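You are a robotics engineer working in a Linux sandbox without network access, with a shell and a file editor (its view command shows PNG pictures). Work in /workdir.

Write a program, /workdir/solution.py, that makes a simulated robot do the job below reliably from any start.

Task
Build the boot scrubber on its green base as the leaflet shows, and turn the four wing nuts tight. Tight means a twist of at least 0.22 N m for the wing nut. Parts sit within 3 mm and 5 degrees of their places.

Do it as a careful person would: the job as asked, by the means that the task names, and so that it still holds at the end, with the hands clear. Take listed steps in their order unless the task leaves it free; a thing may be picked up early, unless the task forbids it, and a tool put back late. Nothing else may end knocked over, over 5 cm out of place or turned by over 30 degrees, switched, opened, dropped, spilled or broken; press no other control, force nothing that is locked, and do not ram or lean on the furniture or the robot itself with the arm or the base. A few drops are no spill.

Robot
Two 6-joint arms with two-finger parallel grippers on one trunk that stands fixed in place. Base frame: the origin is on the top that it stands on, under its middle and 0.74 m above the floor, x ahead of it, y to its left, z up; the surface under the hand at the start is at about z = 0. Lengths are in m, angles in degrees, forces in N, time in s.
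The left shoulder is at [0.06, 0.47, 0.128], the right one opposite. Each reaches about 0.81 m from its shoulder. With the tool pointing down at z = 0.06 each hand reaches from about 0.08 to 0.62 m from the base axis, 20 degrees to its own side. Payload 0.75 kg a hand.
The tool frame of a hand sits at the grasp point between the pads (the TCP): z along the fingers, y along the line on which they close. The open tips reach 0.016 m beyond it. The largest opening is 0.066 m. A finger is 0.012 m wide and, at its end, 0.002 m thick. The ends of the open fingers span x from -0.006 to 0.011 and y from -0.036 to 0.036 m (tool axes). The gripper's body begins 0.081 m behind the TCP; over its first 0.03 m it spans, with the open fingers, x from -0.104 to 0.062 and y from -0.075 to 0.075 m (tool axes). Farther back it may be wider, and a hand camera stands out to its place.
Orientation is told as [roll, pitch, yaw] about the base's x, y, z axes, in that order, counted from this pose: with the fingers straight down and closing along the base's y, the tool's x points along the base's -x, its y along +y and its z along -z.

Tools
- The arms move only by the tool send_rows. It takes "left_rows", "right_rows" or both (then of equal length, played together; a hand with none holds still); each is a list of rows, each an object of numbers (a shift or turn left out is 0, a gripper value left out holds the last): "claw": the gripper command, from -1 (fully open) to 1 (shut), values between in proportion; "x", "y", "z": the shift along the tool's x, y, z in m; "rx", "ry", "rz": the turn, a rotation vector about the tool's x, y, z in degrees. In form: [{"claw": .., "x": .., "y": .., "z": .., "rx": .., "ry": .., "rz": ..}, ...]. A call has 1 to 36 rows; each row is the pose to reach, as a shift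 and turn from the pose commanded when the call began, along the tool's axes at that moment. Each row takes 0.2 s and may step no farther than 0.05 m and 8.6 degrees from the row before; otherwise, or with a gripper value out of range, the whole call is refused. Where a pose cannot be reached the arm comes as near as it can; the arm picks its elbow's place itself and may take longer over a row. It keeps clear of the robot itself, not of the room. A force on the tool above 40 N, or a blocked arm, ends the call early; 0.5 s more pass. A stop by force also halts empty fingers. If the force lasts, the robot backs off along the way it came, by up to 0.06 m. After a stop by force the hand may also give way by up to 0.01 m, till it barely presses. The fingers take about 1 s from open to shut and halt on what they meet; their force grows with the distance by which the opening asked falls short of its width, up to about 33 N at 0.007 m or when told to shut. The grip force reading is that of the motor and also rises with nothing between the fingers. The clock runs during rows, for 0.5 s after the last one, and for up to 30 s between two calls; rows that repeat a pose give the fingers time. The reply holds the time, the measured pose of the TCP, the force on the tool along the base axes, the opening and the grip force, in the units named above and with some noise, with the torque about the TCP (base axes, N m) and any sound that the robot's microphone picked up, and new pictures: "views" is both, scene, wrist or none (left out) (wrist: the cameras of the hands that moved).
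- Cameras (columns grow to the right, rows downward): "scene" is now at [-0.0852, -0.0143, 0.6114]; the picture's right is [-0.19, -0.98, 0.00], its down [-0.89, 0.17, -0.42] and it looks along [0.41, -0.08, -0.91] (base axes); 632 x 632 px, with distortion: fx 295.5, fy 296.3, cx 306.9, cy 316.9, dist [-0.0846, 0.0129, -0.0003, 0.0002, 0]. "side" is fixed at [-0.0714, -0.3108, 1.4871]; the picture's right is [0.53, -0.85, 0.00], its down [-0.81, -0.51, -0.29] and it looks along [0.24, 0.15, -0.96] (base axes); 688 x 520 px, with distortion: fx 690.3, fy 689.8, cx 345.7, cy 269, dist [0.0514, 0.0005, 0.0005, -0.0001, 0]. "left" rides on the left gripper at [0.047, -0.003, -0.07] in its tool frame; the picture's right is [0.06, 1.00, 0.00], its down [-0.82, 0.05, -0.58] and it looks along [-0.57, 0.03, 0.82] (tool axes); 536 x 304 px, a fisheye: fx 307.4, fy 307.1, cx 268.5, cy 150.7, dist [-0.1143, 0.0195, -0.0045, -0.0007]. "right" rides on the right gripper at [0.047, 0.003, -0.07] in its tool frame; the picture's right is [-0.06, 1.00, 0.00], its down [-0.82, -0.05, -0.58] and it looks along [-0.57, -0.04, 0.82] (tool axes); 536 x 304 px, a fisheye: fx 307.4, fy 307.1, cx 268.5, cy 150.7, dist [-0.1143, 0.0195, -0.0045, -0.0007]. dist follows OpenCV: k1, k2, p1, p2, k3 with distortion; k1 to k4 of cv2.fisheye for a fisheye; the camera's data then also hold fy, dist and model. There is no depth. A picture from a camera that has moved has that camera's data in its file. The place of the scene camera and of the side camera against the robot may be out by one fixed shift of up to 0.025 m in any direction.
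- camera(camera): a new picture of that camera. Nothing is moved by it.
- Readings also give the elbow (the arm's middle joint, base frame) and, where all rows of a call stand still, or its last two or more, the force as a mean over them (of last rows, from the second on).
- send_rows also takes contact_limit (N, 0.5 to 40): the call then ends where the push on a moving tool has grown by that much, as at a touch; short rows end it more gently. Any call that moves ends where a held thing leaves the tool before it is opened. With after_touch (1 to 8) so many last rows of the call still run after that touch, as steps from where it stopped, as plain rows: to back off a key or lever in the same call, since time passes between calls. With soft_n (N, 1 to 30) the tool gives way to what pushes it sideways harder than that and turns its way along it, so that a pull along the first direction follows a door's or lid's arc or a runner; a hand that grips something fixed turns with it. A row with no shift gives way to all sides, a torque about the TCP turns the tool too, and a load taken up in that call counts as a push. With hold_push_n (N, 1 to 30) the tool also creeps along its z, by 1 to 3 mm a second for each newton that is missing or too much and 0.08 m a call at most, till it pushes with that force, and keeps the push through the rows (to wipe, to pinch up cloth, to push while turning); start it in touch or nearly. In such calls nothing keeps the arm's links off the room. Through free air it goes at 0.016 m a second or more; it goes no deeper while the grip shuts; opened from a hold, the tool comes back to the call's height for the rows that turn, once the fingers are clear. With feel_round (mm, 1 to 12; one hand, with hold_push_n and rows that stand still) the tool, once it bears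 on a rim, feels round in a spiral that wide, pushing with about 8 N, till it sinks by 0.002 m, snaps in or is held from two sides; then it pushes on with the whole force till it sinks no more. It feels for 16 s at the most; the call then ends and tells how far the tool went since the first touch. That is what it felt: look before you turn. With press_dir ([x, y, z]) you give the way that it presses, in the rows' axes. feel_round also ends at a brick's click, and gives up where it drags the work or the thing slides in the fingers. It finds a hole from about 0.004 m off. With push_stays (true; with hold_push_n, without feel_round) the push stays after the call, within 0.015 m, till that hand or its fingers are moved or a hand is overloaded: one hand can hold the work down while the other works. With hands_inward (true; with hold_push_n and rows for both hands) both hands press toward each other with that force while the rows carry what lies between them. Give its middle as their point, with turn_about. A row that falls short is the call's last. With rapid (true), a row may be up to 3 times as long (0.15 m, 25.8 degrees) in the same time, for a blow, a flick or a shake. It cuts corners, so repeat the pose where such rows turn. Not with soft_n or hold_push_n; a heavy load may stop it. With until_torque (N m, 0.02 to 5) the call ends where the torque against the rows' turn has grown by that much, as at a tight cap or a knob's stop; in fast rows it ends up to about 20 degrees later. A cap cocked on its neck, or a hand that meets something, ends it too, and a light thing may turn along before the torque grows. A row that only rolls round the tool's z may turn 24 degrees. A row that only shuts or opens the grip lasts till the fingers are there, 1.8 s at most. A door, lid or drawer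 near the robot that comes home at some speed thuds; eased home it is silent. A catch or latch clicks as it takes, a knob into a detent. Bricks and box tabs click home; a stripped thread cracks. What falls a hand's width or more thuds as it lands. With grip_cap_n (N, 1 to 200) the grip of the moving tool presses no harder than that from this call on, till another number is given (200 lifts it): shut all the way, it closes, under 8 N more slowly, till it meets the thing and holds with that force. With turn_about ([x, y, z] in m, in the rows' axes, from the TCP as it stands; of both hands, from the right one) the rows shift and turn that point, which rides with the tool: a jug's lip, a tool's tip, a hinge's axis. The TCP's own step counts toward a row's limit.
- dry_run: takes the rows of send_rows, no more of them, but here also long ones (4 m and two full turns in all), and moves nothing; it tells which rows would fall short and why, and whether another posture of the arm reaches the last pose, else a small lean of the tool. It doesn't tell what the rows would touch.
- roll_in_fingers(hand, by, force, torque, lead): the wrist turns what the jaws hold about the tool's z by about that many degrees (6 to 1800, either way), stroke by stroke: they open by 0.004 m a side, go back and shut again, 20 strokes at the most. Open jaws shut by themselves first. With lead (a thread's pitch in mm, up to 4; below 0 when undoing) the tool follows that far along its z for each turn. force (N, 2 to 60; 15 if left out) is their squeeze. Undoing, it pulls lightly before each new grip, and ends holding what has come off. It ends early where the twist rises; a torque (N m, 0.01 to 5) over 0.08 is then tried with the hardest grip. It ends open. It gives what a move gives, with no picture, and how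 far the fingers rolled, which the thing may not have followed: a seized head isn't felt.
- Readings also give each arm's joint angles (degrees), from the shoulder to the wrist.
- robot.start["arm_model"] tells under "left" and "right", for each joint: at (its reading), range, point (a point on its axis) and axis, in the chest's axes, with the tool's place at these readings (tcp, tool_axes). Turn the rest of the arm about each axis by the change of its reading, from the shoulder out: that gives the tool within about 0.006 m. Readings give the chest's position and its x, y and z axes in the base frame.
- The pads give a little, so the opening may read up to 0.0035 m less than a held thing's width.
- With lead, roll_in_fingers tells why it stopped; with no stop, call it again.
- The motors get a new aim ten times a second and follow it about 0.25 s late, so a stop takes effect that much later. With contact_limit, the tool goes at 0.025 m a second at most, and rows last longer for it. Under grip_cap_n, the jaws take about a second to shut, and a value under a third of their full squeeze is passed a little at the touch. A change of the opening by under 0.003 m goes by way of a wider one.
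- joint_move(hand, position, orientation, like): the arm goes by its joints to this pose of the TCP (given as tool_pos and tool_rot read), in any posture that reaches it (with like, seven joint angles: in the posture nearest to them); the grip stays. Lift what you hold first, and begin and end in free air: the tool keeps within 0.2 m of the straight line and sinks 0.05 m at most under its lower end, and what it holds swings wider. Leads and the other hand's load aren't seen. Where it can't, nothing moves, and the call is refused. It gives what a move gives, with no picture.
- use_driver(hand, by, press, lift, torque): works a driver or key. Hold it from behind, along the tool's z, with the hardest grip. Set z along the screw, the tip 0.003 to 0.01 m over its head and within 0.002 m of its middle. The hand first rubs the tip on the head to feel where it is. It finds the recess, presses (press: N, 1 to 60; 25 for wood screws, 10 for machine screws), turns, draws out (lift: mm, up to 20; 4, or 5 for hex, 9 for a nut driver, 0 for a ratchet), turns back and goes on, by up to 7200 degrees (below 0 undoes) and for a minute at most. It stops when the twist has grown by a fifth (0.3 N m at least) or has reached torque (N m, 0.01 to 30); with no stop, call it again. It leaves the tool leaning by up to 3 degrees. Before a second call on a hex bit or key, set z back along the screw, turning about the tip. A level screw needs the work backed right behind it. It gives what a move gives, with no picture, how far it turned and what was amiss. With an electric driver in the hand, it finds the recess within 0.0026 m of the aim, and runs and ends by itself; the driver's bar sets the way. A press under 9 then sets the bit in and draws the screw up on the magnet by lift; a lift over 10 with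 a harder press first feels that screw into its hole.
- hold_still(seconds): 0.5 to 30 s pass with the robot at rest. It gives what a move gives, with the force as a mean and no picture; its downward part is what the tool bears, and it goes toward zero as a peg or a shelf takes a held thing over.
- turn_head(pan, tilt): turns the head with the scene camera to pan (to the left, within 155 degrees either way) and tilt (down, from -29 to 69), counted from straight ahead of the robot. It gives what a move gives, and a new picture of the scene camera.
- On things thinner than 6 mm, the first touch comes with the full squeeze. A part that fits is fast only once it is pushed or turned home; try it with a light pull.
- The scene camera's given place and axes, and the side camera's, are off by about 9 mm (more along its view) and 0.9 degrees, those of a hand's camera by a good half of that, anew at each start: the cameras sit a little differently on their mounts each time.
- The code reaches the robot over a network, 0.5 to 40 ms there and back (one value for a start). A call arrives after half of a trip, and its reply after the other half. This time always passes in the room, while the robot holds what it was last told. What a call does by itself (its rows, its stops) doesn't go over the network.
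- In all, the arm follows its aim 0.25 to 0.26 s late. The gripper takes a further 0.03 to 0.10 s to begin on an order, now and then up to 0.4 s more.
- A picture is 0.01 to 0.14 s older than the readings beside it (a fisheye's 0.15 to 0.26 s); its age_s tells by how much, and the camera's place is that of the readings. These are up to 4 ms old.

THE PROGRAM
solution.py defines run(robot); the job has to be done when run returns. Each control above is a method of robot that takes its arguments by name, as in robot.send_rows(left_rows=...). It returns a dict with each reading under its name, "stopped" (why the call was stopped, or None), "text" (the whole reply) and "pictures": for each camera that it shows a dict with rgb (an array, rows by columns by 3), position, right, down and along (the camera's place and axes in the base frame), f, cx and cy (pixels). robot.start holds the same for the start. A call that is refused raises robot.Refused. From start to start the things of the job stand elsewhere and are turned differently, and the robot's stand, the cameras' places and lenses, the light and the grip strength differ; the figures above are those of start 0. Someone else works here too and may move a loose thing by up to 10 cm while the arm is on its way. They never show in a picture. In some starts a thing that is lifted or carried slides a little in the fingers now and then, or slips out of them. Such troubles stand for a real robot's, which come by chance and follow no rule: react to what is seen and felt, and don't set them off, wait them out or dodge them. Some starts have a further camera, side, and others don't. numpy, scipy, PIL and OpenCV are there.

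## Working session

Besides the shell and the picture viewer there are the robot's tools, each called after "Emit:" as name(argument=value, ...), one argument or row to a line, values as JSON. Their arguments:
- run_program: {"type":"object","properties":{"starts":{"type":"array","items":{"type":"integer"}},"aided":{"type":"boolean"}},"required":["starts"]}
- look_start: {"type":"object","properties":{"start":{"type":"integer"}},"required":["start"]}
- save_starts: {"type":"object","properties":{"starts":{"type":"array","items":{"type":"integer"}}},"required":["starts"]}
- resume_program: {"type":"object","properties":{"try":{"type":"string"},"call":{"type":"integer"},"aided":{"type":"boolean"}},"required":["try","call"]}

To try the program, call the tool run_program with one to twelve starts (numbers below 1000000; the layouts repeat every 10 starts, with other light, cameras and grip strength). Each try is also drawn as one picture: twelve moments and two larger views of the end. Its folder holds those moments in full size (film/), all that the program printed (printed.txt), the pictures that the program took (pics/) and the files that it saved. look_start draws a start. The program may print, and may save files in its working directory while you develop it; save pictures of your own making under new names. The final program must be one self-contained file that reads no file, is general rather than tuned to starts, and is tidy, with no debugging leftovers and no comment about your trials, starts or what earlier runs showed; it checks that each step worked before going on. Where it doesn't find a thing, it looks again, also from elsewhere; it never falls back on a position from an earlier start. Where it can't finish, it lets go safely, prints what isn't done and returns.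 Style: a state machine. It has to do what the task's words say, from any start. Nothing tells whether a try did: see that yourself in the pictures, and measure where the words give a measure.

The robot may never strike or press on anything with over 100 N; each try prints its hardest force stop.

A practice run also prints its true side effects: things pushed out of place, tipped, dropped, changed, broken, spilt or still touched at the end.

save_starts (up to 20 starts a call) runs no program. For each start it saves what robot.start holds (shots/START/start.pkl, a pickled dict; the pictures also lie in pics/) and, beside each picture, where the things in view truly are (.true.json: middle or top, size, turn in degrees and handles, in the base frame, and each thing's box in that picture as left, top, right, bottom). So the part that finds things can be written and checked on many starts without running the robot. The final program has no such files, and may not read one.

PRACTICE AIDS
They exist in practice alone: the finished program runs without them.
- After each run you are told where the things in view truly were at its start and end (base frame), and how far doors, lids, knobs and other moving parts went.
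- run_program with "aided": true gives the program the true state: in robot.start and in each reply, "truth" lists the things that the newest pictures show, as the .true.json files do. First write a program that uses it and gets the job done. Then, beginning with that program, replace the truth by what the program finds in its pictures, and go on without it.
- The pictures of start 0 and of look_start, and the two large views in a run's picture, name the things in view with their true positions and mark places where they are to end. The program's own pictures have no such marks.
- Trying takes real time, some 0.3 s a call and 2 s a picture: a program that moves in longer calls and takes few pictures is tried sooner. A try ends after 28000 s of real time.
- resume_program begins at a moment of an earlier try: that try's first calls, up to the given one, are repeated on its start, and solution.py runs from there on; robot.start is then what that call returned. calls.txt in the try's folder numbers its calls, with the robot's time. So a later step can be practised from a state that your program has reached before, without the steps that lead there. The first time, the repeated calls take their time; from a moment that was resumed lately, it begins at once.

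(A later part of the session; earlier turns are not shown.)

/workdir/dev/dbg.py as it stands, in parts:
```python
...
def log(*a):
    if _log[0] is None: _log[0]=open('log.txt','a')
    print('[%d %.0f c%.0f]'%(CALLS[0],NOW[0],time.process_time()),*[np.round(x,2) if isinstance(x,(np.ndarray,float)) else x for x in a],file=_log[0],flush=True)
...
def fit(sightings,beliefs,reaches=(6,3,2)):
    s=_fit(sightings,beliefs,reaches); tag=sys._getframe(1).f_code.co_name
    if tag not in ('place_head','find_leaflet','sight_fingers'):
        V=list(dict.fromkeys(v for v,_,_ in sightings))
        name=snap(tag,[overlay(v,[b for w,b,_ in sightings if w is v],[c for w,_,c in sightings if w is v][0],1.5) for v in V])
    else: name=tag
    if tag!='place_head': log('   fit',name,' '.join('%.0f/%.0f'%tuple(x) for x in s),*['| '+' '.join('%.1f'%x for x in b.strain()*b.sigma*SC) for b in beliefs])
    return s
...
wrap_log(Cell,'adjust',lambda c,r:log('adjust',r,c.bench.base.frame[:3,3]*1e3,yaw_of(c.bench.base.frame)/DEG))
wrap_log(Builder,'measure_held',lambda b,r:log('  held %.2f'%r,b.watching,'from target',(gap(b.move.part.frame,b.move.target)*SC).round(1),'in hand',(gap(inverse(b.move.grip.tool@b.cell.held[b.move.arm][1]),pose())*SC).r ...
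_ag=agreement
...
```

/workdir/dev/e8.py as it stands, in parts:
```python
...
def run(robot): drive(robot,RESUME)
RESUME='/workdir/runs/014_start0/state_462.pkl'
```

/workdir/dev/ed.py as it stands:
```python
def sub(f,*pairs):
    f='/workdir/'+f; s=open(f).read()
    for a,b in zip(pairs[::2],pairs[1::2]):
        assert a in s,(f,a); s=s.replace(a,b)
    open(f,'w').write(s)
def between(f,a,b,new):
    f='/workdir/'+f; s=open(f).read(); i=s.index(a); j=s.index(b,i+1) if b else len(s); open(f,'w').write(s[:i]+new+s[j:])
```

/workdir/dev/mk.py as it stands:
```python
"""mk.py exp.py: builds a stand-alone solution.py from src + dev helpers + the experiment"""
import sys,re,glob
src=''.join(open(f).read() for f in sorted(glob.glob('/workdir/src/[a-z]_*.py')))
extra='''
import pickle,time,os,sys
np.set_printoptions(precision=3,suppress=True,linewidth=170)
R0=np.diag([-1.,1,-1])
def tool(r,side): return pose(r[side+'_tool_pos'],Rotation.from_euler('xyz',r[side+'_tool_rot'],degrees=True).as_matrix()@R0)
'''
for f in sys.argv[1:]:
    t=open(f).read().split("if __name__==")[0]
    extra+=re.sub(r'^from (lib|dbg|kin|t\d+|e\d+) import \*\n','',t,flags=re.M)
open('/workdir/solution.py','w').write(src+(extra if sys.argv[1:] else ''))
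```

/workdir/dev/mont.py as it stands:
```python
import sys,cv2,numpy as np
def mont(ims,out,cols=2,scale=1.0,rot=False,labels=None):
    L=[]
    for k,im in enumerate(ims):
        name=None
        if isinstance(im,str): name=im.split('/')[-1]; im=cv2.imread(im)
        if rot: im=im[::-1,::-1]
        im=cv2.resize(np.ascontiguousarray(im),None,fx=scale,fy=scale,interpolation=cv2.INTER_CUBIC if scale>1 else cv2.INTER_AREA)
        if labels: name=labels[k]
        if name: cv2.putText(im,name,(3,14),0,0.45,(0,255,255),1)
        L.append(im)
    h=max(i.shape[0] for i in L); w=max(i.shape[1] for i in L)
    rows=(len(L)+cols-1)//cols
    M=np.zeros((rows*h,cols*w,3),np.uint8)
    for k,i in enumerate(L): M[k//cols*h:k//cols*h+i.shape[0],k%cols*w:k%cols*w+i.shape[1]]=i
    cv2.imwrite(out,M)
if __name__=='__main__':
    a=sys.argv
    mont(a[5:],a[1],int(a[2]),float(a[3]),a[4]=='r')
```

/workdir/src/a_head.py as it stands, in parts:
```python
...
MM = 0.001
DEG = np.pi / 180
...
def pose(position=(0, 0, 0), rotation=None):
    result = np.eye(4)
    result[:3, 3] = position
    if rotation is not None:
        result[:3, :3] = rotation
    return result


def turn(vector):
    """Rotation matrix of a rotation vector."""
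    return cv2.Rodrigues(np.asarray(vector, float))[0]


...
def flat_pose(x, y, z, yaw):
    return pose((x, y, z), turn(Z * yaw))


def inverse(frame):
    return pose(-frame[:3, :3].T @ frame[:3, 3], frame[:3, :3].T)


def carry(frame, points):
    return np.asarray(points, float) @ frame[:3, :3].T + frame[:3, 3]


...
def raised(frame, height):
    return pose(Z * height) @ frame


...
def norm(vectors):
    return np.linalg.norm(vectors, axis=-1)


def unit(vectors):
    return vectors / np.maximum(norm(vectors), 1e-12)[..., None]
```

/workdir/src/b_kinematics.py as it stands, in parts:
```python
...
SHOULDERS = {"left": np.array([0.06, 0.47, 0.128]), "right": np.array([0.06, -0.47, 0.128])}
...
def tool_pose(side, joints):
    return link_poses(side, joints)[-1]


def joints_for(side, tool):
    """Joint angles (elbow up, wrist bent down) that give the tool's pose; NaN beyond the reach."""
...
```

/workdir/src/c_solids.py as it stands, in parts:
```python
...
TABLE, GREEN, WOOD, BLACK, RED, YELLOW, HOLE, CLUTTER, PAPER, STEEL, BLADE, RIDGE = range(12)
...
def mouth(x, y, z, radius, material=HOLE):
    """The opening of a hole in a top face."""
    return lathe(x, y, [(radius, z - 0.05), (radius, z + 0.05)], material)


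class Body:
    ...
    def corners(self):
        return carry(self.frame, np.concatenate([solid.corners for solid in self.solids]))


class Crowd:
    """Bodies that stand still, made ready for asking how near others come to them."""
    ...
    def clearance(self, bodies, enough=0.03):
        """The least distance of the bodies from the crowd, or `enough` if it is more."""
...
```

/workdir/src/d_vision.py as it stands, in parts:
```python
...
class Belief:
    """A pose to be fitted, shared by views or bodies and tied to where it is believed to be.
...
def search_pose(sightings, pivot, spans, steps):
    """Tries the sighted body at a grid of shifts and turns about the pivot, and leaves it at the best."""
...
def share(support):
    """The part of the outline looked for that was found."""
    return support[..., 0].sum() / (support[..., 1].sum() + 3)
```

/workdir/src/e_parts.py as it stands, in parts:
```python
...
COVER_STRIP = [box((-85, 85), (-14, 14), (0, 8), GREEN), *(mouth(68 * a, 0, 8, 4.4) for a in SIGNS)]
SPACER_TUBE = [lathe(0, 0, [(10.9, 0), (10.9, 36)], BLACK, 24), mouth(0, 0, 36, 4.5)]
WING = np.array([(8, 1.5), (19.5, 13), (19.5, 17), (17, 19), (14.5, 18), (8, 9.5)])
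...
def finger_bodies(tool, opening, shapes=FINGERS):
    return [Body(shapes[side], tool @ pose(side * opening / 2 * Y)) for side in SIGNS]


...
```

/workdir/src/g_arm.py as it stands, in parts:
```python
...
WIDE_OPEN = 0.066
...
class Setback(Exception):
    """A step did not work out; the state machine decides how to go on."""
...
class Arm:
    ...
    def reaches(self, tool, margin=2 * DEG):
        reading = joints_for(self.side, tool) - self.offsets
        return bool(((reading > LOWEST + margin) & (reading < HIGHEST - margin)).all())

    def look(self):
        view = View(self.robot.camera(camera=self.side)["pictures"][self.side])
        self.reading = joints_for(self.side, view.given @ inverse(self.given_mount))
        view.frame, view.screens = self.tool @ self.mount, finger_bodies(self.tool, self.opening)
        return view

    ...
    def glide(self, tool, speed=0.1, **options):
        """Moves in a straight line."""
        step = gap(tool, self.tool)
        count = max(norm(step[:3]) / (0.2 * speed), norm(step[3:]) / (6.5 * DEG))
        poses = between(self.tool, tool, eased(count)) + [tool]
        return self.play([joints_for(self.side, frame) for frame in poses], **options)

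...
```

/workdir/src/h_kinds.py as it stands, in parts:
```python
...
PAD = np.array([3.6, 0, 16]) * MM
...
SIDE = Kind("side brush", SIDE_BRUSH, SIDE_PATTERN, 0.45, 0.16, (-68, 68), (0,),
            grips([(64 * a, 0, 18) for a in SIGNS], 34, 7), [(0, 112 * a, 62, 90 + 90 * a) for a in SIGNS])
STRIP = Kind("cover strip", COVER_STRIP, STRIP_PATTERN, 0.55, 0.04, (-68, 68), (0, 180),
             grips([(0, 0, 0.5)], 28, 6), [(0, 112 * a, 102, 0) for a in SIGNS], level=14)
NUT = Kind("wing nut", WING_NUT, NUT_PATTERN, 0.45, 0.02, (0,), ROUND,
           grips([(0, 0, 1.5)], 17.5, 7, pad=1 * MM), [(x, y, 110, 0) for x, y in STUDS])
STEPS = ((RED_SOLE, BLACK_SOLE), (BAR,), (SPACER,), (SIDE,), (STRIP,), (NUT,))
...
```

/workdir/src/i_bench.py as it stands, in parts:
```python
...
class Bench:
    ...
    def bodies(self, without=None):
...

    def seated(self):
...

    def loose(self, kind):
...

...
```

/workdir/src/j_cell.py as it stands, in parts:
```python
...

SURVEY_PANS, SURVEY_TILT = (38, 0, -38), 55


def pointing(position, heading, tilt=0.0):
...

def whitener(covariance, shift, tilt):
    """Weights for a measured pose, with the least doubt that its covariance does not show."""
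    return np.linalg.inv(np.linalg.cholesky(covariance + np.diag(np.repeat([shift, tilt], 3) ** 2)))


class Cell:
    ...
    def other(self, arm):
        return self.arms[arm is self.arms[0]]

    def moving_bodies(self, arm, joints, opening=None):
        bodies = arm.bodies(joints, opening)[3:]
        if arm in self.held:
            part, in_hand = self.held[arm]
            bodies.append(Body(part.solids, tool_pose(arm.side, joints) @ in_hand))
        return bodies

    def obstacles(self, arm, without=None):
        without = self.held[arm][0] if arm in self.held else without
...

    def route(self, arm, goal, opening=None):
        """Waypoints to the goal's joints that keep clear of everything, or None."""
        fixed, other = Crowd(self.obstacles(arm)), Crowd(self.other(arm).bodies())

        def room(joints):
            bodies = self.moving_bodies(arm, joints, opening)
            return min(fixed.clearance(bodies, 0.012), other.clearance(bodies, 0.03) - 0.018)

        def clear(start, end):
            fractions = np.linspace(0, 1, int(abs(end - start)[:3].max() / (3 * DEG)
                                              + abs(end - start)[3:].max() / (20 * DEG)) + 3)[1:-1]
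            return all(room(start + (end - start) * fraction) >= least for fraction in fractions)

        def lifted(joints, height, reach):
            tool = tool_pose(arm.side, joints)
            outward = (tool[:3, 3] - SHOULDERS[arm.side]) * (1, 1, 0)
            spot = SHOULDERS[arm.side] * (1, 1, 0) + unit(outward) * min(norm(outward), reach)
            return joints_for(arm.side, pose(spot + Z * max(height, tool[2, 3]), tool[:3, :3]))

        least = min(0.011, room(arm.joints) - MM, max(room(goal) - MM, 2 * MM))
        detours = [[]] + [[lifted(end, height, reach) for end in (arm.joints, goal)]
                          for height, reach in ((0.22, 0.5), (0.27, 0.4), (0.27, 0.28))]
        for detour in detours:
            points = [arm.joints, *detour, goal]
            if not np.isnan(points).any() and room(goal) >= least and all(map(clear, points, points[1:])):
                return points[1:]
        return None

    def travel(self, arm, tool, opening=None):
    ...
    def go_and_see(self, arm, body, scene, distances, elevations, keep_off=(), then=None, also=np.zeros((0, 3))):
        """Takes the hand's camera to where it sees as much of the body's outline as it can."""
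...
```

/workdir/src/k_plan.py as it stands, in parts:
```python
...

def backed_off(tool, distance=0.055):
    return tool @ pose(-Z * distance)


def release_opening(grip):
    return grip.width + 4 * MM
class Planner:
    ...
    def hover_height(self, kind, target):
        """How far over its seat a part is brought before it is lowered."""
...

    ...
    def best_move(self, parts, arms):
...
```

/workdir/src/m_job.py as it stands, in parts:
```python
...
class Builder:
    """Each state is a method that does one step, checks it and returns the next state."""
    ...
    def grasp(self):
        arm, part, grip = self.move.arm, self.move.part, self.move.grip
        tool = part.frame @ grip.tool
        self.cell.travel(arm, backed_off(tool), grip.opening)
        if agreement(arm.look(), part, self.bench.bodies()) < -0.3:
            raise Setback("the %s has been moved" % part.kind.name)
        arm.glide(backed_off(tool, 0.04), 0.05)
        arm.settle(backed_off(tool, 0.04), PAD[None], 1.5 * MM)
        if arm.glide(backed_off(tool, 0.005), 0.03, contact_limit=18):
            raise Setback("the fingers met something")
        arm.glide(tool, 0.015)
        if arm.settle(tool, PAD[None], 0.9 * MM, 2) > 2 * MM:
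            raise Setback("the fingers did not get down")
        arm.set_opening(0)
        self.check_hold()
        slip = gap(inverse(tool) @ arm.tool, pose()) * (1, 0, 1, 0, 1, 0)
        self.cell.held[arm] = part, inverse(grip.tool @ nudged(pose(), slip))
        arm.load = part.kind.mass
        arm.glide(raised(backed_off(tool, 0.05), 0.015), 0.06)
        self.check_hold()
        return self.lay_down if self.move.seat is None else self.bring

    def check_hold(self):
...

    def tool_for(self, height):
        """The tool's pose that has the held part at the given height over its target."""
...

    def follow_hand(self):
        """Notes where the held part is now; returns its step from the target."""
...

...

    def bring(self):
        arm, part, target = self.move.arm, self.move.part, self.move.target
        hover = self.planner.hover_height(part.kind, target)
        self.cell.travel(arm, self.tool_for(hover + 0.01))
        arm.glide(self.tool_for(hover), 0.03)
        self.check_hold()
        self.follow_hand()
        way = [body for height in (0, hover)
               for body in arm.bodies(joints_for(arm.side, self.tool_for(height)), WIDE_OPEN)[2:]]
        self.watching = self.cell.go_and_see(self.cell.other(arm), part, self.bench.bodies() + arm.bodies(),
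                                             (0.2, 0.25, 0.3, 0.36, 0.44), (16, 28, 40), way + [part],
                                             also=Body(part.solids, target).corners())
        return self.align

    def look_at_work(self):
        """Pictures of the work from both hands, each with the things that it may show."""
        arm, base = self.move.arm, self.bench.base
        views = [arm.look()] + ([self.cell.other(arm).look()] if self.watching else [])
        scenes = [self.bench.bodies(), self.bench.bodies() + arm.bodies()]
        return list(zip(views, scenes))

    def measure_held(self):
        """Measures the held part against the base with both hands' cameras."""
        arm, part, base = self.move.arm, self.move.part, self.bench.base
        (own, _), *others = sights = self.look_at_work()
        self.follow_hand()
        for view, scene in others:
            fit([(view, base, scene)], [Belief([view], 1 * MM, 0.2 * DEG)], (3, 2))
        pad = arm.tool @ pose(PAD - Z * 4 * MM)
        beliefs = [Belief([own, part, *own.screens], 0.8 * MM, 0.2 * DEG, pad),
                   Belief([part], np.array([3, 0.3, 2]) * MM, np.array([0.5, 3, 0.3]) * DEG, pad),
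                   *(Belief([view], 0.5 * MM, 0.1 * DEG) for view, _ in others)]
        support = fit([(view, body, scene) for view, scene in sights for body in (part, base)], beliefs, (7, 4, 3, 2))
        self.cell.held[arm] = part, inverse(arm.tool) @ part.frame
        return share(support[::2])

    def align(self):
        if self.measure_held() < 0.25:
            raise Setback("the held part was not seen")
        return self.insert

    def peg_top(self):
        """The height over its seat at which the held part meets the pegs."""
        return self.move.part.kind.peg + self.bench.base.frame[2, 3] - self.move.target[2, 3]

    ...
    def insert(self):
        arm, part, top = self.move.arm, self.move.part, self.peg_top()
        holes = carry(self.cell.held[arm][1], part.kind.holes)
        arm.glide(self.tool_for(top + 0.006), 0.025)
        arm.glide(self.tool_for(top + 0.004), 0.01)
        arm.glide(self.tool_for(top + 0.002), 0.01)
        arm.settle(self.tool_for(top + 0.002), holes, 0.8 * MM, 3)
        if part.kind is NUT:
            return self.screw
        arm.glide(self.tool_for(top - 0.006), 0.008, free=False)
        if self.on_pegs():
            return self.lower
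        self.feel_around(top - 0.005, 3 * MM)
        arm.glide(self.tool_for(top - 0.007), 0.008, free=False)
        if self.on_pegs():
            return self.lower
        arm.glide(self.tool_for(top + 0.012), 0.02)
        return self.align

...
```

View /workdir/v/a.jpg

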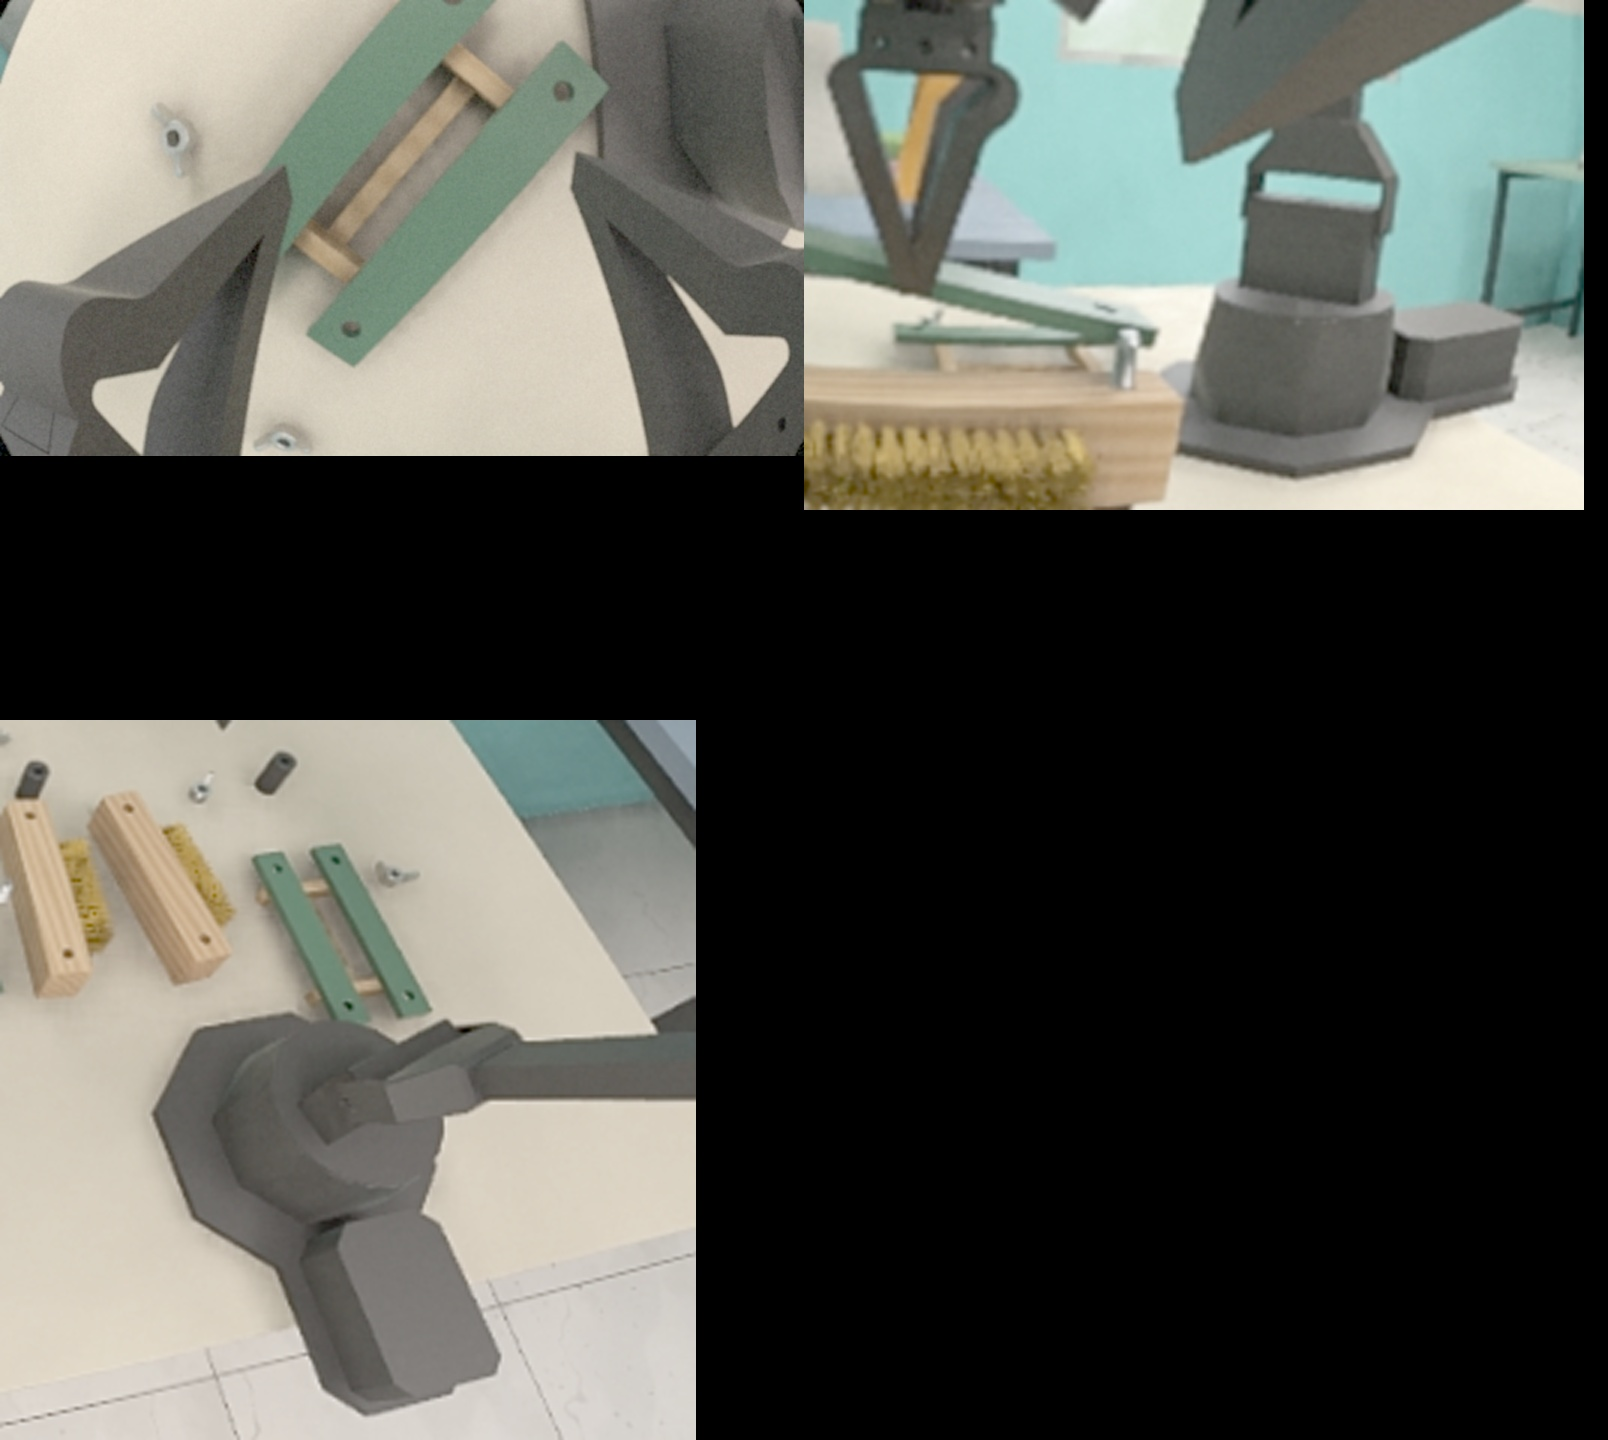

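```bash
cd /workdir/dev; python3 - <<'E'
from ed import *
sub('src/j_cell.py','''            part, in_hand = self.held[arm]
            bodies.append(Body(part.solids, tool_pose(arm.side, joints) @ in_hand))
''','''            part, in_hand = self.held[arm]
            tool = tool_pose(arm.side, joints)
            bodies += [Body(part.solids, tool @ pose(PAD, turn(Y * slip)) @ pose(-PAD) @ in_hand)
                       for slip in (-SLIP, SLIP)]
''','SURVEY_PANS, SURVEY_TILT = (38, 0, -38), 55\n','SURVEY_PANS, SURVEY_TILT = (38, 0, -38), 55\nSLIP = 10 * DEG\n',
'''    def route(self, arm, goal''','''    def lift_off(self, arm):
        """Lifts the held part off the table, and away from an arm's foot if it lies close to one."""
        part, in_hand = self.held[arm]
        lifted = raised(backed_off(arm.tool, 0.05), 0.015)
        away = np.concatenate([part.corners() - shoulder for shoulder in SHOULDERS.values()]) * (1, 1, 0)
        away = away[norm(away).argmin()]
        slanting = pose(unit(away) * 0.035) @ lifted
        if norm(away) < 0.135 and arm.reaches(slanting):
            crowd = Crowd(self.bench.bodies(part))
            if all(crowd.clearance([Body(part.solids, tool @ in_hand), *finger_bodies(tool, arm.opening)]) > 2 * MM
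                   for tool in between(arm.tool, slanting, (0.2, 0.4, 0.6, 0.8))):
                lifted = slanting
        return arm.glide(lifted, 0.06)

    def route(self, arm, goal''',
'''def whitener(''','''def backed_off(tool, distance=0.055):
    return tool @ pose(-Z * distance)


def whitener(''')
sub('src/k_plan.py','''def backed_off(tool, distance=0.055):
    return tool @ pose(-Z * distance)


''','')
sub('src/m_job.py','        arm.glide(raised(backed_off(tool, 0.05), 0.015), 0.06)\n','        self.cell.lift_off(arm)\n')
between('src/m_job.py','    def bring(self):','    def peg_top(self):','''    def bring(self):
        """Carries the part to well above its seat, and has the other hand's camera watch the place."""
        arm, part, target = self.move.arm, self.move.part, self.move.target
        lever = norm(carry(inverse(arm.tool), part.corners()) - PAD).max()
        high = self.tool_for(self.planner.hover_height(part.kind, target) + 1.3 * lever * SLIP)
        inward = unit((SHOULDERS[arm.side] - high[:3, 3]) * (1, 1, 0))
        stages = (pose(inward * distance) @ high for distance in np.arange(0, 0.1, 0.01))
        self.cell.travel(arm, next((stage for stage in stages if arm.reaches(stage, 5 * DEG)), high))
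        self.check_hold()
        self.follow_hand()
        way = [body for tool in (self.tool_for(0), self.tool_for(self.peg_top()), arm.tool) if arm.reaches(tool, 0)
               for body in arm.bodies(joints_for(arm.side, tool), WIDE_OPEN)[2:]]
        self.watching = self.cell.go_and_see(self.cell.other(arm), part, self.bench.bodies() + arm.bodies(),
                                             (0.2, 0.25, 0.3, 0.36, 0.44), (22, 33, 44), way + [part],
                                             also=Body(part.solids, target).corners())
        return self.align

    def look_at_work(self):
        """Pictures of the work from both hands, each with the things that it may show."""
        arm = self.move.arm
        views = [arm.look()] + ([self.cell.other(arm).look()] if self.watching else [])
        return list(zip(views, [self.bench.bodies(), self.bench.bodies() + arm.bodies()]))

    def landmarks(self):
        """The base and the parts that the present one is to rest on."""
        level = self.move.target[2, 3]
        return [self.bench.base] + [part for part in self.bench.seated()
                                    if abs(part.corners()[:, 2].max() - level) < 2 * MM
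                                    and norm(part.frame[:3, 3] - self.move.target[:3, 3]) < 0.1]

    def measure_held(self, search=False):
        """Measures the held part against the base with both hands' cameras; returns how well it fits."""
        arm, part, landmarks = self.move.arm, self.move.part, self.landmarks()
        (own, _), *others = sights = self.look_at_work()
        self.follow_hand()
        for view, scene in others:
            fit([(view, body, scene) for body in landmarks], [Belief([view], 1 * MM, 0.2 * DEG)], (3, 2))
        pad, sightings = arm.tool @ pose(PAD - Z * 4 * MM), [(view, part, scene) for view, scene in sights]
        if search:
            search_pose(sightings, pad, (0.014, 0, 0.008, 0, 18 * DEG, 0), (2 * MM, 1, 1.6 * MM, 1, 1.2 * DEG, 1))
        beliefs = [Belief([own, part, *own.screens], 0.8 * MM, 0.2 * DEG, pad),
                   Belief([part], np.array([3, 0.3, 2]) * MM, np.array([0.5, 3, 0.3]) * DEG, pad),
                   *(Belief([view], 0.5 * MM, 0.1 * DEG) for view, _ in others)]
        sightings += [(view, body, scene) for view, scene in sights for body in landmarks]
        support = fit(sightings, beliefs, (6, 4, 3, 2))
        self.cell.held[arm] = part, inverse(arm.tool) @ part.frame
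        return share(support[:len(sights)])

    def align(self):
        arm = self.move.arm
        if self.measure_held(search=True) < 0.35:
            raise Setback("the held part was not seen")
        level = self.tool_for(self.follow_hand()[2])
        if arm.reaches(level):
            arm.glide(level, 0.04)
        arm.glide(self.tool_for(self.peg_top() + 0.01), 0.04)
        self.measure_held()
        return self.insert

''')
sub('src/m_job.py','''        arm.glide(self.tool_for(top + 0.006), 0.025)
        arm.glide(self.tool_for(top + 0.004), 0.01)
''','''        arm.glide(self.tool_for(top + 0.005), 0.015)
''')
sub('dev/e8.py',"014_start0/state_462","015_start0/state_590")
sub('dev/dbg.py',"lambda b,r:log('  held","lambda b,r,**k:log('  held")
E
python3 mk.py dbg.py e8.py; grep -n "^59[0-2]" ../runs/015_start0/calls.txt
```

```text
590:590 1261.3 s camera
591:591 1265.7 s send_rows
592:592 1265.7 s camera
```

Emit:
resume_program(
  try="015_start0",
  call=590,
)

```text
start 0: the program ran to its end; ended at 1308 s after 35 calls; force stops 0; side effects: none; picture: runs/016_start0/film.png
truly, at the start (base frame, m): black sole brush middle [0.486, -0.126, 0.023], turned 177.0 degrees; red sole brush middle [0.396, 0.086, 0.023], turned -38.0 degrees; red sole brush middle [0.234, 0.274, 0.023], turned -96.0 degrees; black sole brush middle [0.109, 0.128, 0.023], turned -109.0 degrees; scraper bar middle [0.256, 0.362, 0.016], turned 6.0 degrees; yellow side brush middle [0.295, -0.352, 0.02], turned -97.0 degrees; cover strip middle [0.222, -0.554, 0.018], turned -91.0 degrees; scraper bar middle [0.512, 0.106, 0.016], turned -90.0 degrees; yellow side brush middle [0.292, -0.454, 0.02], turned -85.0 degrees; cover strip middle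 [0.221, -0.612, 0.018], turned -91.0 degrees; spacer tube middle [0.577, -0.102, 0.018], turned -14.0 degrees; spacer tube middle [0.473, -0.248, 0.018], turned -33.0 degrees; spacer tube middle [0.394, -0.607, 0.018], turned 157.0 degrees; spacer tube middle [0.416, -0.373, 0.018], turned -97.0 degrees; wing nut middle [0.274, -0.673, 0.01], turned 61.0 degrees; wing nut middle [0.44, -0.166, 0.01], turned 98.0 degrees
truly, at the end (base frame, m): black sole brush middle [0.315, -0.219, 0.032], turned 90.0 degrees; red sole brush middle [0.315, -0.127, 0.032], turned -90.0 degrees; red sole brush middle [0.316, -0.172, 0.032], turned 90.0 degrees; black sole brush middle [0.316, -0.08, 0.032], turned 90.0 degrees; scraper bar middle [0.247, -0.15, 0.041], turned -90.0 degrees; yellow side brush middle [0.315, -0.248, 0.084], turned 90.0 degrees; cover strip middle [0.315, -0.263, 0.108], turned -90.0 degrees; scraper bar middle [0.383, -0.149, 0.041], turned 90.0 degrees; yellow side brush middle [0.315, -0.052, 0.084], turned -90.0 degrees; cover strip middle [0.221, -0.612, 0.018], turned -91.0 degrees; spacer tube middle [0.383, -0.038, 0.047], turned -16.0 degrees; spacer tube middle [0.383, -0.262, 0.047], turned -35.0 degrees; spacer tube middle [0.247, -0.038, 0.047], turned -95.0 degrees; spacer tube middle [0.247, -0.262, 0.047], turned -87.0 degrees; wing nut middle [0.274, -0.673, 0.01], turned 61.0 degrees; wing nut middle [0.44, -0.166, 0.01], turned 98.0 degrees
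no part can be taken
```

```bash
cd /workdir/dev; cut -c1-170 ../runs/016_start0/log.txt | grep -v "fit d" | tail -32; python3 - <<'E'
from ed import *
sub('src/e_parts.py','[(10.9, 0), (10.9, 36)], BLACK, 24), mouth(0, 0, 36, 4.5)','[(10.9, 0), (10.9, 35)], BLACK, 24), mouth(0, 0, 35, 4.5)')
sub('src/h_kinds.py','112 * a, 62,','112 * a, 61,','112 * a, 102, 0','112 * a, 101, 0','(x, y, 110, 0)','(x, y, 109, 0)')
E
ls ../runs/016_start0/*.pkl; cat > e9.py <<'E'
from e8 import *
def choose(self):
    NUT.seats[1]=NUT.seats[3]=flat_pose(3,3,0.109,0)
    self.move=self.planner.best_move([p for p in self.bench.loose(NUT) if p.frame[0,3]<0.6],self.arms)
    return self.inspect
Builder.choose=choose
RESUME='/workdir/runs/016_start0/state_625.pkl'
E
python3 mk.py dbg.py e8.py e9.py
```

```text
[590 0 c1] adjust 0.82 [ 315.61 -149.2     2.26] -0.33
[593 0 c1] == choose
[593 0 c1] == inspect right cover strip seat 0 tilt 0 [ 315. -261.]
[596 1268 c1] == grasp right cover strip seat 0 tilt 0 [ 315. -261.]
[598 1271 c2]    agree 0.91 grasp
[599 1273 c2]      glide r z 71.0 err [ 0.9 -0.5  1.3  0.1  0.1 -0.9] F [0.4, -0.9, 1.5] o 40.0 
[600 1276 c2]      glide r z 36.0 err [-0.5  0.2  1.4 -0.1 -0.  -0.6] F [0.0, -0.1, 2.1] o 40.0 
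[601 1277 c2]      glide r z 31.0 err [ 0.5 -0.3 -1.8  0.3 -0.1  0.1] F [-0.7, -0.2, 1.9] o 40.0 
[603 1281 c2]      glide r z 93.9 err [ 0.4  1.  -0.3  0.1  0.3  0.3] F [1.0, -0.1, -3.3] o 26.9 
[603 1281 c2] == bring
[606 1289 c2] == align
[608 1289 c2]   held 0.76 True from target [ 4.5 -1.8 65.  -0.1 -6.2 -0.1] in hand [-1.6 -0.  -2.  -0.   6.1  0.1]
[609 1291 c2]      glide r z 183.2 err [ 0.3 -1.1  0.5 -0.3 -0.3  0.1] F [-3.4, -2.5, -2.8] o 26.9 
[610 1293 c2]      glide r z 147.2 err [ 0.   0.3 -0.2  0.2  0.1 -0.1] F [1.0, 0.5, 1.7] o 26.9 
[612 1293 c2]   held 0.88 True from target [ 0.5 -0.1 29.1  0.6  0.  -0.1] in hand [-1.8  0.3 -2.1 -0.4  6.1  0.2]
[612 1293 c2] == insert
[613 1295 c2]      glide r z 142.2 err [-0.   0.5 -0.1  0.1 -0.  -0.3] F [0.5, -0.5, 2.6] o 26.9 
[614 1296 c2]      glide r z 139.2 err [-1.1  0.3 -0.6  0.1 -0.  -0.1] F [0.4, -0.4, 1.2] o 26.9 
[615 1298 c2]      glide r z 139.2 err [-0.5 -0.3 -0.7 -0.2  0.   0.2] F [-2.5, -2.2, -1.8] o 26.9 
[616 1299 c2]      glide r z 139.2 err [-0.1 -0.3 -0.  -0.1  0.   0.2] F [-2.8, -1.1, -2.6] o 26.9 
[617 1302 c2]      glide r z 131.2 err [ 1.7 -0.3  0.7  0.2 -0.3 -0.2] F [2.7, 1.8, 1.9] o 26.9 
[619 1302 c2]   held 0.89 True from target [ 1.   0.1 12.9  0.4 -0.4 -0.2] in hand [-1.   0.  -1.2 -0.7  6.3  0.1]
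[619 1302 c2] == lower
[620 1303 c2]      glide r z 122.0 err [ 1.1 -0.3  0.7  0.1 -0.1 -0.1] F [2.6, 0.3, 1.9] o 26.9 
[621 1305 c2]      glide r z 117.5 err [ 0.9 -0.1  3.9  0.1 -0.1 -0.1] F [1.1, -0.4, 11.7] o 26.9 
[623 1308 c2]      glide r z 165.1 err [0.1 0.7 0.6 0.1 0.  0.3] F [0.2, -1.7, -3.0] o 31.7 
[623 1308 c2] == verify
[625 1308 c3] == choose
[625 1308 c3] SETBACK no part can be taken
[625 1308 c3] == recover
[625 1308 c3] real 104
../runs/016_start0/moves.pkl
../runs/016_start0/state_593.pkl
../runs/016_start0/state_625.pkl
```

Emit:
resume_program(
  try="016_start0",
  call=625,
)

```text
start 0: the program ran to its end; ended at 1504 s after 110 calls; force stops 0; side effects: none; picture: runs/017_start0/film.png
truly, at the start (base frame, m): black sole brush middle [0.486, -0.126, 0.023], turned 177.0 degrees; red sole brush middle [0.396, 0.086, 0.023], turned -38.0 degrees; red sole brush middle [0.234, 0.274, 0.023], turned -96.0 degrees; black sole brush middle [0.109, 0.128, 0.023], turned -109.0 degrees; scraper bar middle [0.256, 0.362, 0.016], turned 6.0 degrees; yellow side brush middle [0.295, -0.352, 0.02], turned -97.0 degrees; cover strip middle [0.222, -0.554, 0.018], turned -91.0 degrees; scraper bar middle [0.512, 0.106, 0.016], turned -90.0 degrees; yellow side brush middle [0.292, -0.454, 0.02], turned -85.0 degrees; cover strip middle [0.221, -0.612, 0.018], turned -91.0 degrees; spacer tube middle [0.577, -0.102, 0.018], turned -14.0 degrees; spacer tube middle [0.473, -0.248, 0.018], turned -33.0 degrees; spacer tube middle [0.394, -0.607, 0.018], turned 157.0 degrees; spacer tube middle [0.416, -0.373, 0.018], turned -97.0 degrees; wing nut middle [0.274, -0.673, 0.01], turned 61.0 degrees; wing nut middle [0.44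, -0.166, 0.01], turned 98.0 degrees
truly, at the end (base frame, m): black sole brush middle [0.301, -0.256, 0.032], turned 119.0 degrees; red sole brush middle [0.256, -0.176, 0.032], turned -61.0 degrees; red sole brush middle [0.279, -0.215, 0.032], turned 119.0 degrees; black sole brush middle [0.233, -0.136, 0.032], turned 119.0 degrees; scraper bar middle [0.208, -0.229, 0.041], turned -61.0 degrees; yellow side brush middle [0.316, -0.281, 0.084], turned 119.0 degrees; cover strip middle [0.322, -0.294, 0.108], turned -61.0 degrees; scraper bar middle [0.327, -0.162, 0.041], turned 119.0 degrees; yellow side brush middle [0.22, -0.111, 0.084], turned -61.0 degrees; cover strip middle [0.221, -0.612, 0.018], turned -91.0 degrees; spacer tube middle [0.272, -0.065, 0.047], turned 13.0 degrees; spacer tube middle [0.381, -0.26, 0.047], turned -6.0 degrees; spacer tube middle [0.154, -0.131, 0.047], turned -66.0 degrees; spacer tube middle [0.263, -0.327, 0.047], turned -58.0 degrees; wing nut middle [0.274, -0.673, 0.01], turned 61.0 degrees; wing nut middle [0.44, -0.166, 0.01], turned 98.0 degrees
```

```bash
cd /workdir/runs/017_start0; cut -c1-170 log.txt | grep -v "fit d\|glide" | cut -d' ' -f1,4- | tail -75; ls d*
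```

```text
[625 adjust 0.82 [ 315.61 -149.2     2.26] -0.33
[628 == choose
[628 == inspect right wing nut seat 2 tilt 0 [ 383. -262.]
[634 == grasp right wing nut seat 2 tilt 0 [ 383. -262.]
[636    agree 0.04 grasp
[642 == bring
[646 == align
[648   held 0.46 True from target [ 1.7  3.2 45.7  3.2 -6.1  0.2] in hand [-2.3  0.4 -0.9 -0.   6.6 -0. ]
[652   held 0.46 True from target [-1.4  0.1 20.8 -1.1  1.9 -0. ] in hand [-2.7  0.7 -0.9  0.   4.9 -0.1]
[652 == insert
[654 == screw
[655 down nut [ 0.2 -0.1 13.4] twist 6.5 lag 0.5 T [-0.08, 0.05, 0.09] F [0.9, 1.0, 13.5] o 16.3
[658 back nut [-4.8  8.8  8.7] twist -88.5 lag -1.1 T [0.31, -0.37, -0.53] F [-0.9, 3.5, 3.7] o 17.3
[659 stroke 0 nut [-1.   1.9  8.1] twist 89.9 lag 0.5 T [0.38, -0.26, 0.1] F [1.0, 1.3, 3.8] o 15.7
[664   open nut [-0.4  0.4  6.7] twist -89.2 lag -0.6 T [0.04, -0.02, -0.03] F [-4.4, -2.1, -1.6] o 49.6
[666   shut nut [1.  0.5 7.1] twist -89.4 lag -0.4 T [-0.03, 0.03, -0.09] F [0.0, 2.0, 9.0] o 14.1
[667 stroke 1 nut [-7.5  9.1  5.7] twist 89.4 lag 0.8 T [0.34, -0.01, 0.07] F [-6.7, 3.3, 3.1] o 14.1
[672   open nut [-0.4 -0.5  6.2] twist -89.2 lag 0.4 T [-0.01, -0.02, 0.05] F [-1.4, -1.9, -1.7] o 49.9
[674   shut nut [ 1.2 -0.2  6. ] twist -89.0 lag 0.3 T [0.13, 0.01, 0.01] F [2.4, -0.4, 9.3] o 14.1
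[675 stroke 2 nut [-7.9  9.6  4.3] twist 90.4 lag 0.9 T [0.05, 0.07, 0.13] F [-3.5, 4.1, 2.7] o 13.4
[678   open nut [ 0.  -0.1  3. ] twist -88.7 lag -0.3 T [0.01, 0.01, 0.01] F [-4.2, -2.4, -2.3] o 49.6
[679   shut nut [ 1.  -0.   3.9] twist -88.8 lag -0.2 T [0.07, -0.18, -0.03] F [-3.0, -1.4, 0.9] o 14.1
[680 stroke 3 nut [-5.5 10.3  2.9] twist 90.5 lag 0.6 T [0.19, 0.17, 0.14] F [-4.5, 5.6, 0.0] o 13.8
[685   open nut [0.3 1.  3.6] twist -88.3 lag 0.3 T [-0.03, 0.01, 0.05] F [5.7, 2.2, 0.3] o 49.9
[686   shut nut [2.5 0.8 3.6] twist -88.3 lag 0.3 T [-0.08, 0.0, 0.02] F [8.0, 4.2, 0.7] o 14.1
[687 stroke 4 nut [-6.  10.3  3.3] twist 91.4 lag 0.6 T [0.11, 0.23, 0.14] F [4.7, 8.6, -0.6] o 13.8
[690   open nut [1.  1.2 3.1] twist -88.0 lag -0.3 T [-0.01, 0.04, -0.03] F [-4.0, -2.6, -0.5] o 49.9
[691   shut nut [2.3 1.3 3.3] twist -88.1 lag -0.2 T [0.08, -0.15, -0.05] F [-4.2, -2.3, 0.7] o 14.4
[692 stroke 5 nut [-4.1 10.1  3.6] twist 90.7 lag 0.9 T [0.25, 0.08, 0.09] F [-3.5, 5.4, 0.4] o 14.1
[695   open nut [-0.2  0.2  4.8] twist -87.5 lag 0.2 T [-0.01, 0.0, 0.03] F [3.3, 1.7, -0.3] o 50.2
[696   shut nut [3.  0.8 4.8] twist -87.1 lag -0.2 T [0.0, -0.04, 0.01] F [8.8, 4.0, -0.4] o 14.1
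[697 stroke 6 nut [-6.2  8.   3.6] twist 91.9 lag 0.8 T [0.33, -0.04, 0.11] F [3.9, 5.7, -2.3] o 13.8
[700   open nut [ 0.1 -0.8  3.9] twist -86.8 lag -0.4 T [0.03, -0.03, -0.05] F [-3.3, -2.7, -0.8] o 49.9
[701   shut nut [ 1.7 -0.8  3.9] twist -86.8 lag -0.4 T [0.08, -0.2, 0.0] F [-4.0, -2.1, 0.1] o 14.4
[702 stroke 7 nut [-5.4  7.6  4.2] twist 92.1 lag 0.8 T [0.26, 0.15, 0.06] F [-3.2, 4.4, 0.3] o 14.4
[705   open nut [ 0.9 -0.3  4.7] twist -86.1 lag 0.2 T [0.02, -0.11, 0.04] F [4.8, 2.3, -0.3] o 50.6
[706   shut nut [1.4 0.6 4.4] twist -85.9 lag -0.1 T [0.07, -0.13, 0.04] F [5.9, 2.6, -0.9] o 15.7
[707 stroke 8 nut [-4.9  7.3  4.2] twist 93.2 lag 0.9 T [0.26, 0.18, 0.06] F [4.1, 7.8, 0.4] o 14.7
[710   open nut [-1.  -0.9  4.3] twist -85.8 lag -0.4 T [-0.01, 0.0, -0.05] F [-4.3, -1.9, -0.9] o 49.6
[711   shut nut [ 2.7 -1.4  4.7] twist -85.9 lag -0.3 T [0.11, -0.13, -0.04] F [-1.5, -1.6, -0.3] o 12.5
[712 stroke 9 nut [-6.4  9.4  5. ] twist 93.0 lag 0.8 T [0.24, 0.11, 0.13] F [-3.9, 6.1, 0.6] o 12.2
[715   open nut [ 0.  -0.3  5.3] twist -85.5 lag 0.5 T [0.01, -0.02, 0.02] F [3.8, 1.5, 0.4] o 50.2
[716   shut nut [ 3.3 -1.   5.5] twist -85.3 lag 0.3 T [0.0, -0.02, 0.0] F [7.7, 3.5, -0.2] o 12.2
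[717 stroke 10 nut [-7.4  8.5  6.1] twist 94.4 lag 0.6 T [0.24, 0.02, 0.12] F [2.0, 6.2, 0.8] o 9.0
[722   open nut [-0.4 -0.2  5.6] twist -84.6 lag -0.3 T [0.03, -0.1, 0.01] F [-4.6, -2.2, -1.7] o 50.2
[723   shut nut [ 2.2 -4.1  5.2] twist -85.0 lag 0.1 T [-0.03, -0.11, 0.02] F [-3.4, -3.7, 0.5] o 11.2
[724 stroke 11 nut [-5.5 10.   6.1] twist 94.5 lag 0.6 T [0.11, 0.15, 0.08] F [-4.7, 4.6, -0.4] o 8.3
[727   open nut [-0.7 -1.2  6.3] twist -83.9 lag 0.3 T [0.01, 0.01, 0.05] F [5.3, 2.6, 0.2] o 50.6
[728   shut nut [1.7 0.1 6. ] twist -83.7 lag 0.2 T [0.06, -0.09, 0.03] F [8.2, 4.6, 0.6] o 15.4
[729 !! send_rows stopped in row 7 (right hand): the torque grew by the amount asked; the commanded pose is  {} []
[729 stroke 12 nut [-2.7  0.4  5.4] twist 5.7 lag 0.0 T [-0.02, -0.02, -0.15] F [0.3, -1.3, 0.5] o 15.4
[735 real 360
d634_0_pinpoint.jpg
d648_1_measure_held.jpg
d648_2_measure_held.jpg
d652_3_measure_held.jpg
d652_4_measure_held.jpg
d657_5_nut.jpg
d661_6_nut.jpg
d669_7_nut.jpg
d682_8_nut.jpg
d719_9_nut.jpg
d731_0_tight.jpg
d735_1_end.jpg
```

```bash
cd /workdir/runs/017_start0; python3 ../../dev/mont.py /workdir/v/a.jpg 1 0.9 3 d634_0* d652_4* d657_5* d661_6* d682_8* d735_1*
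```

```text
(no output)
```

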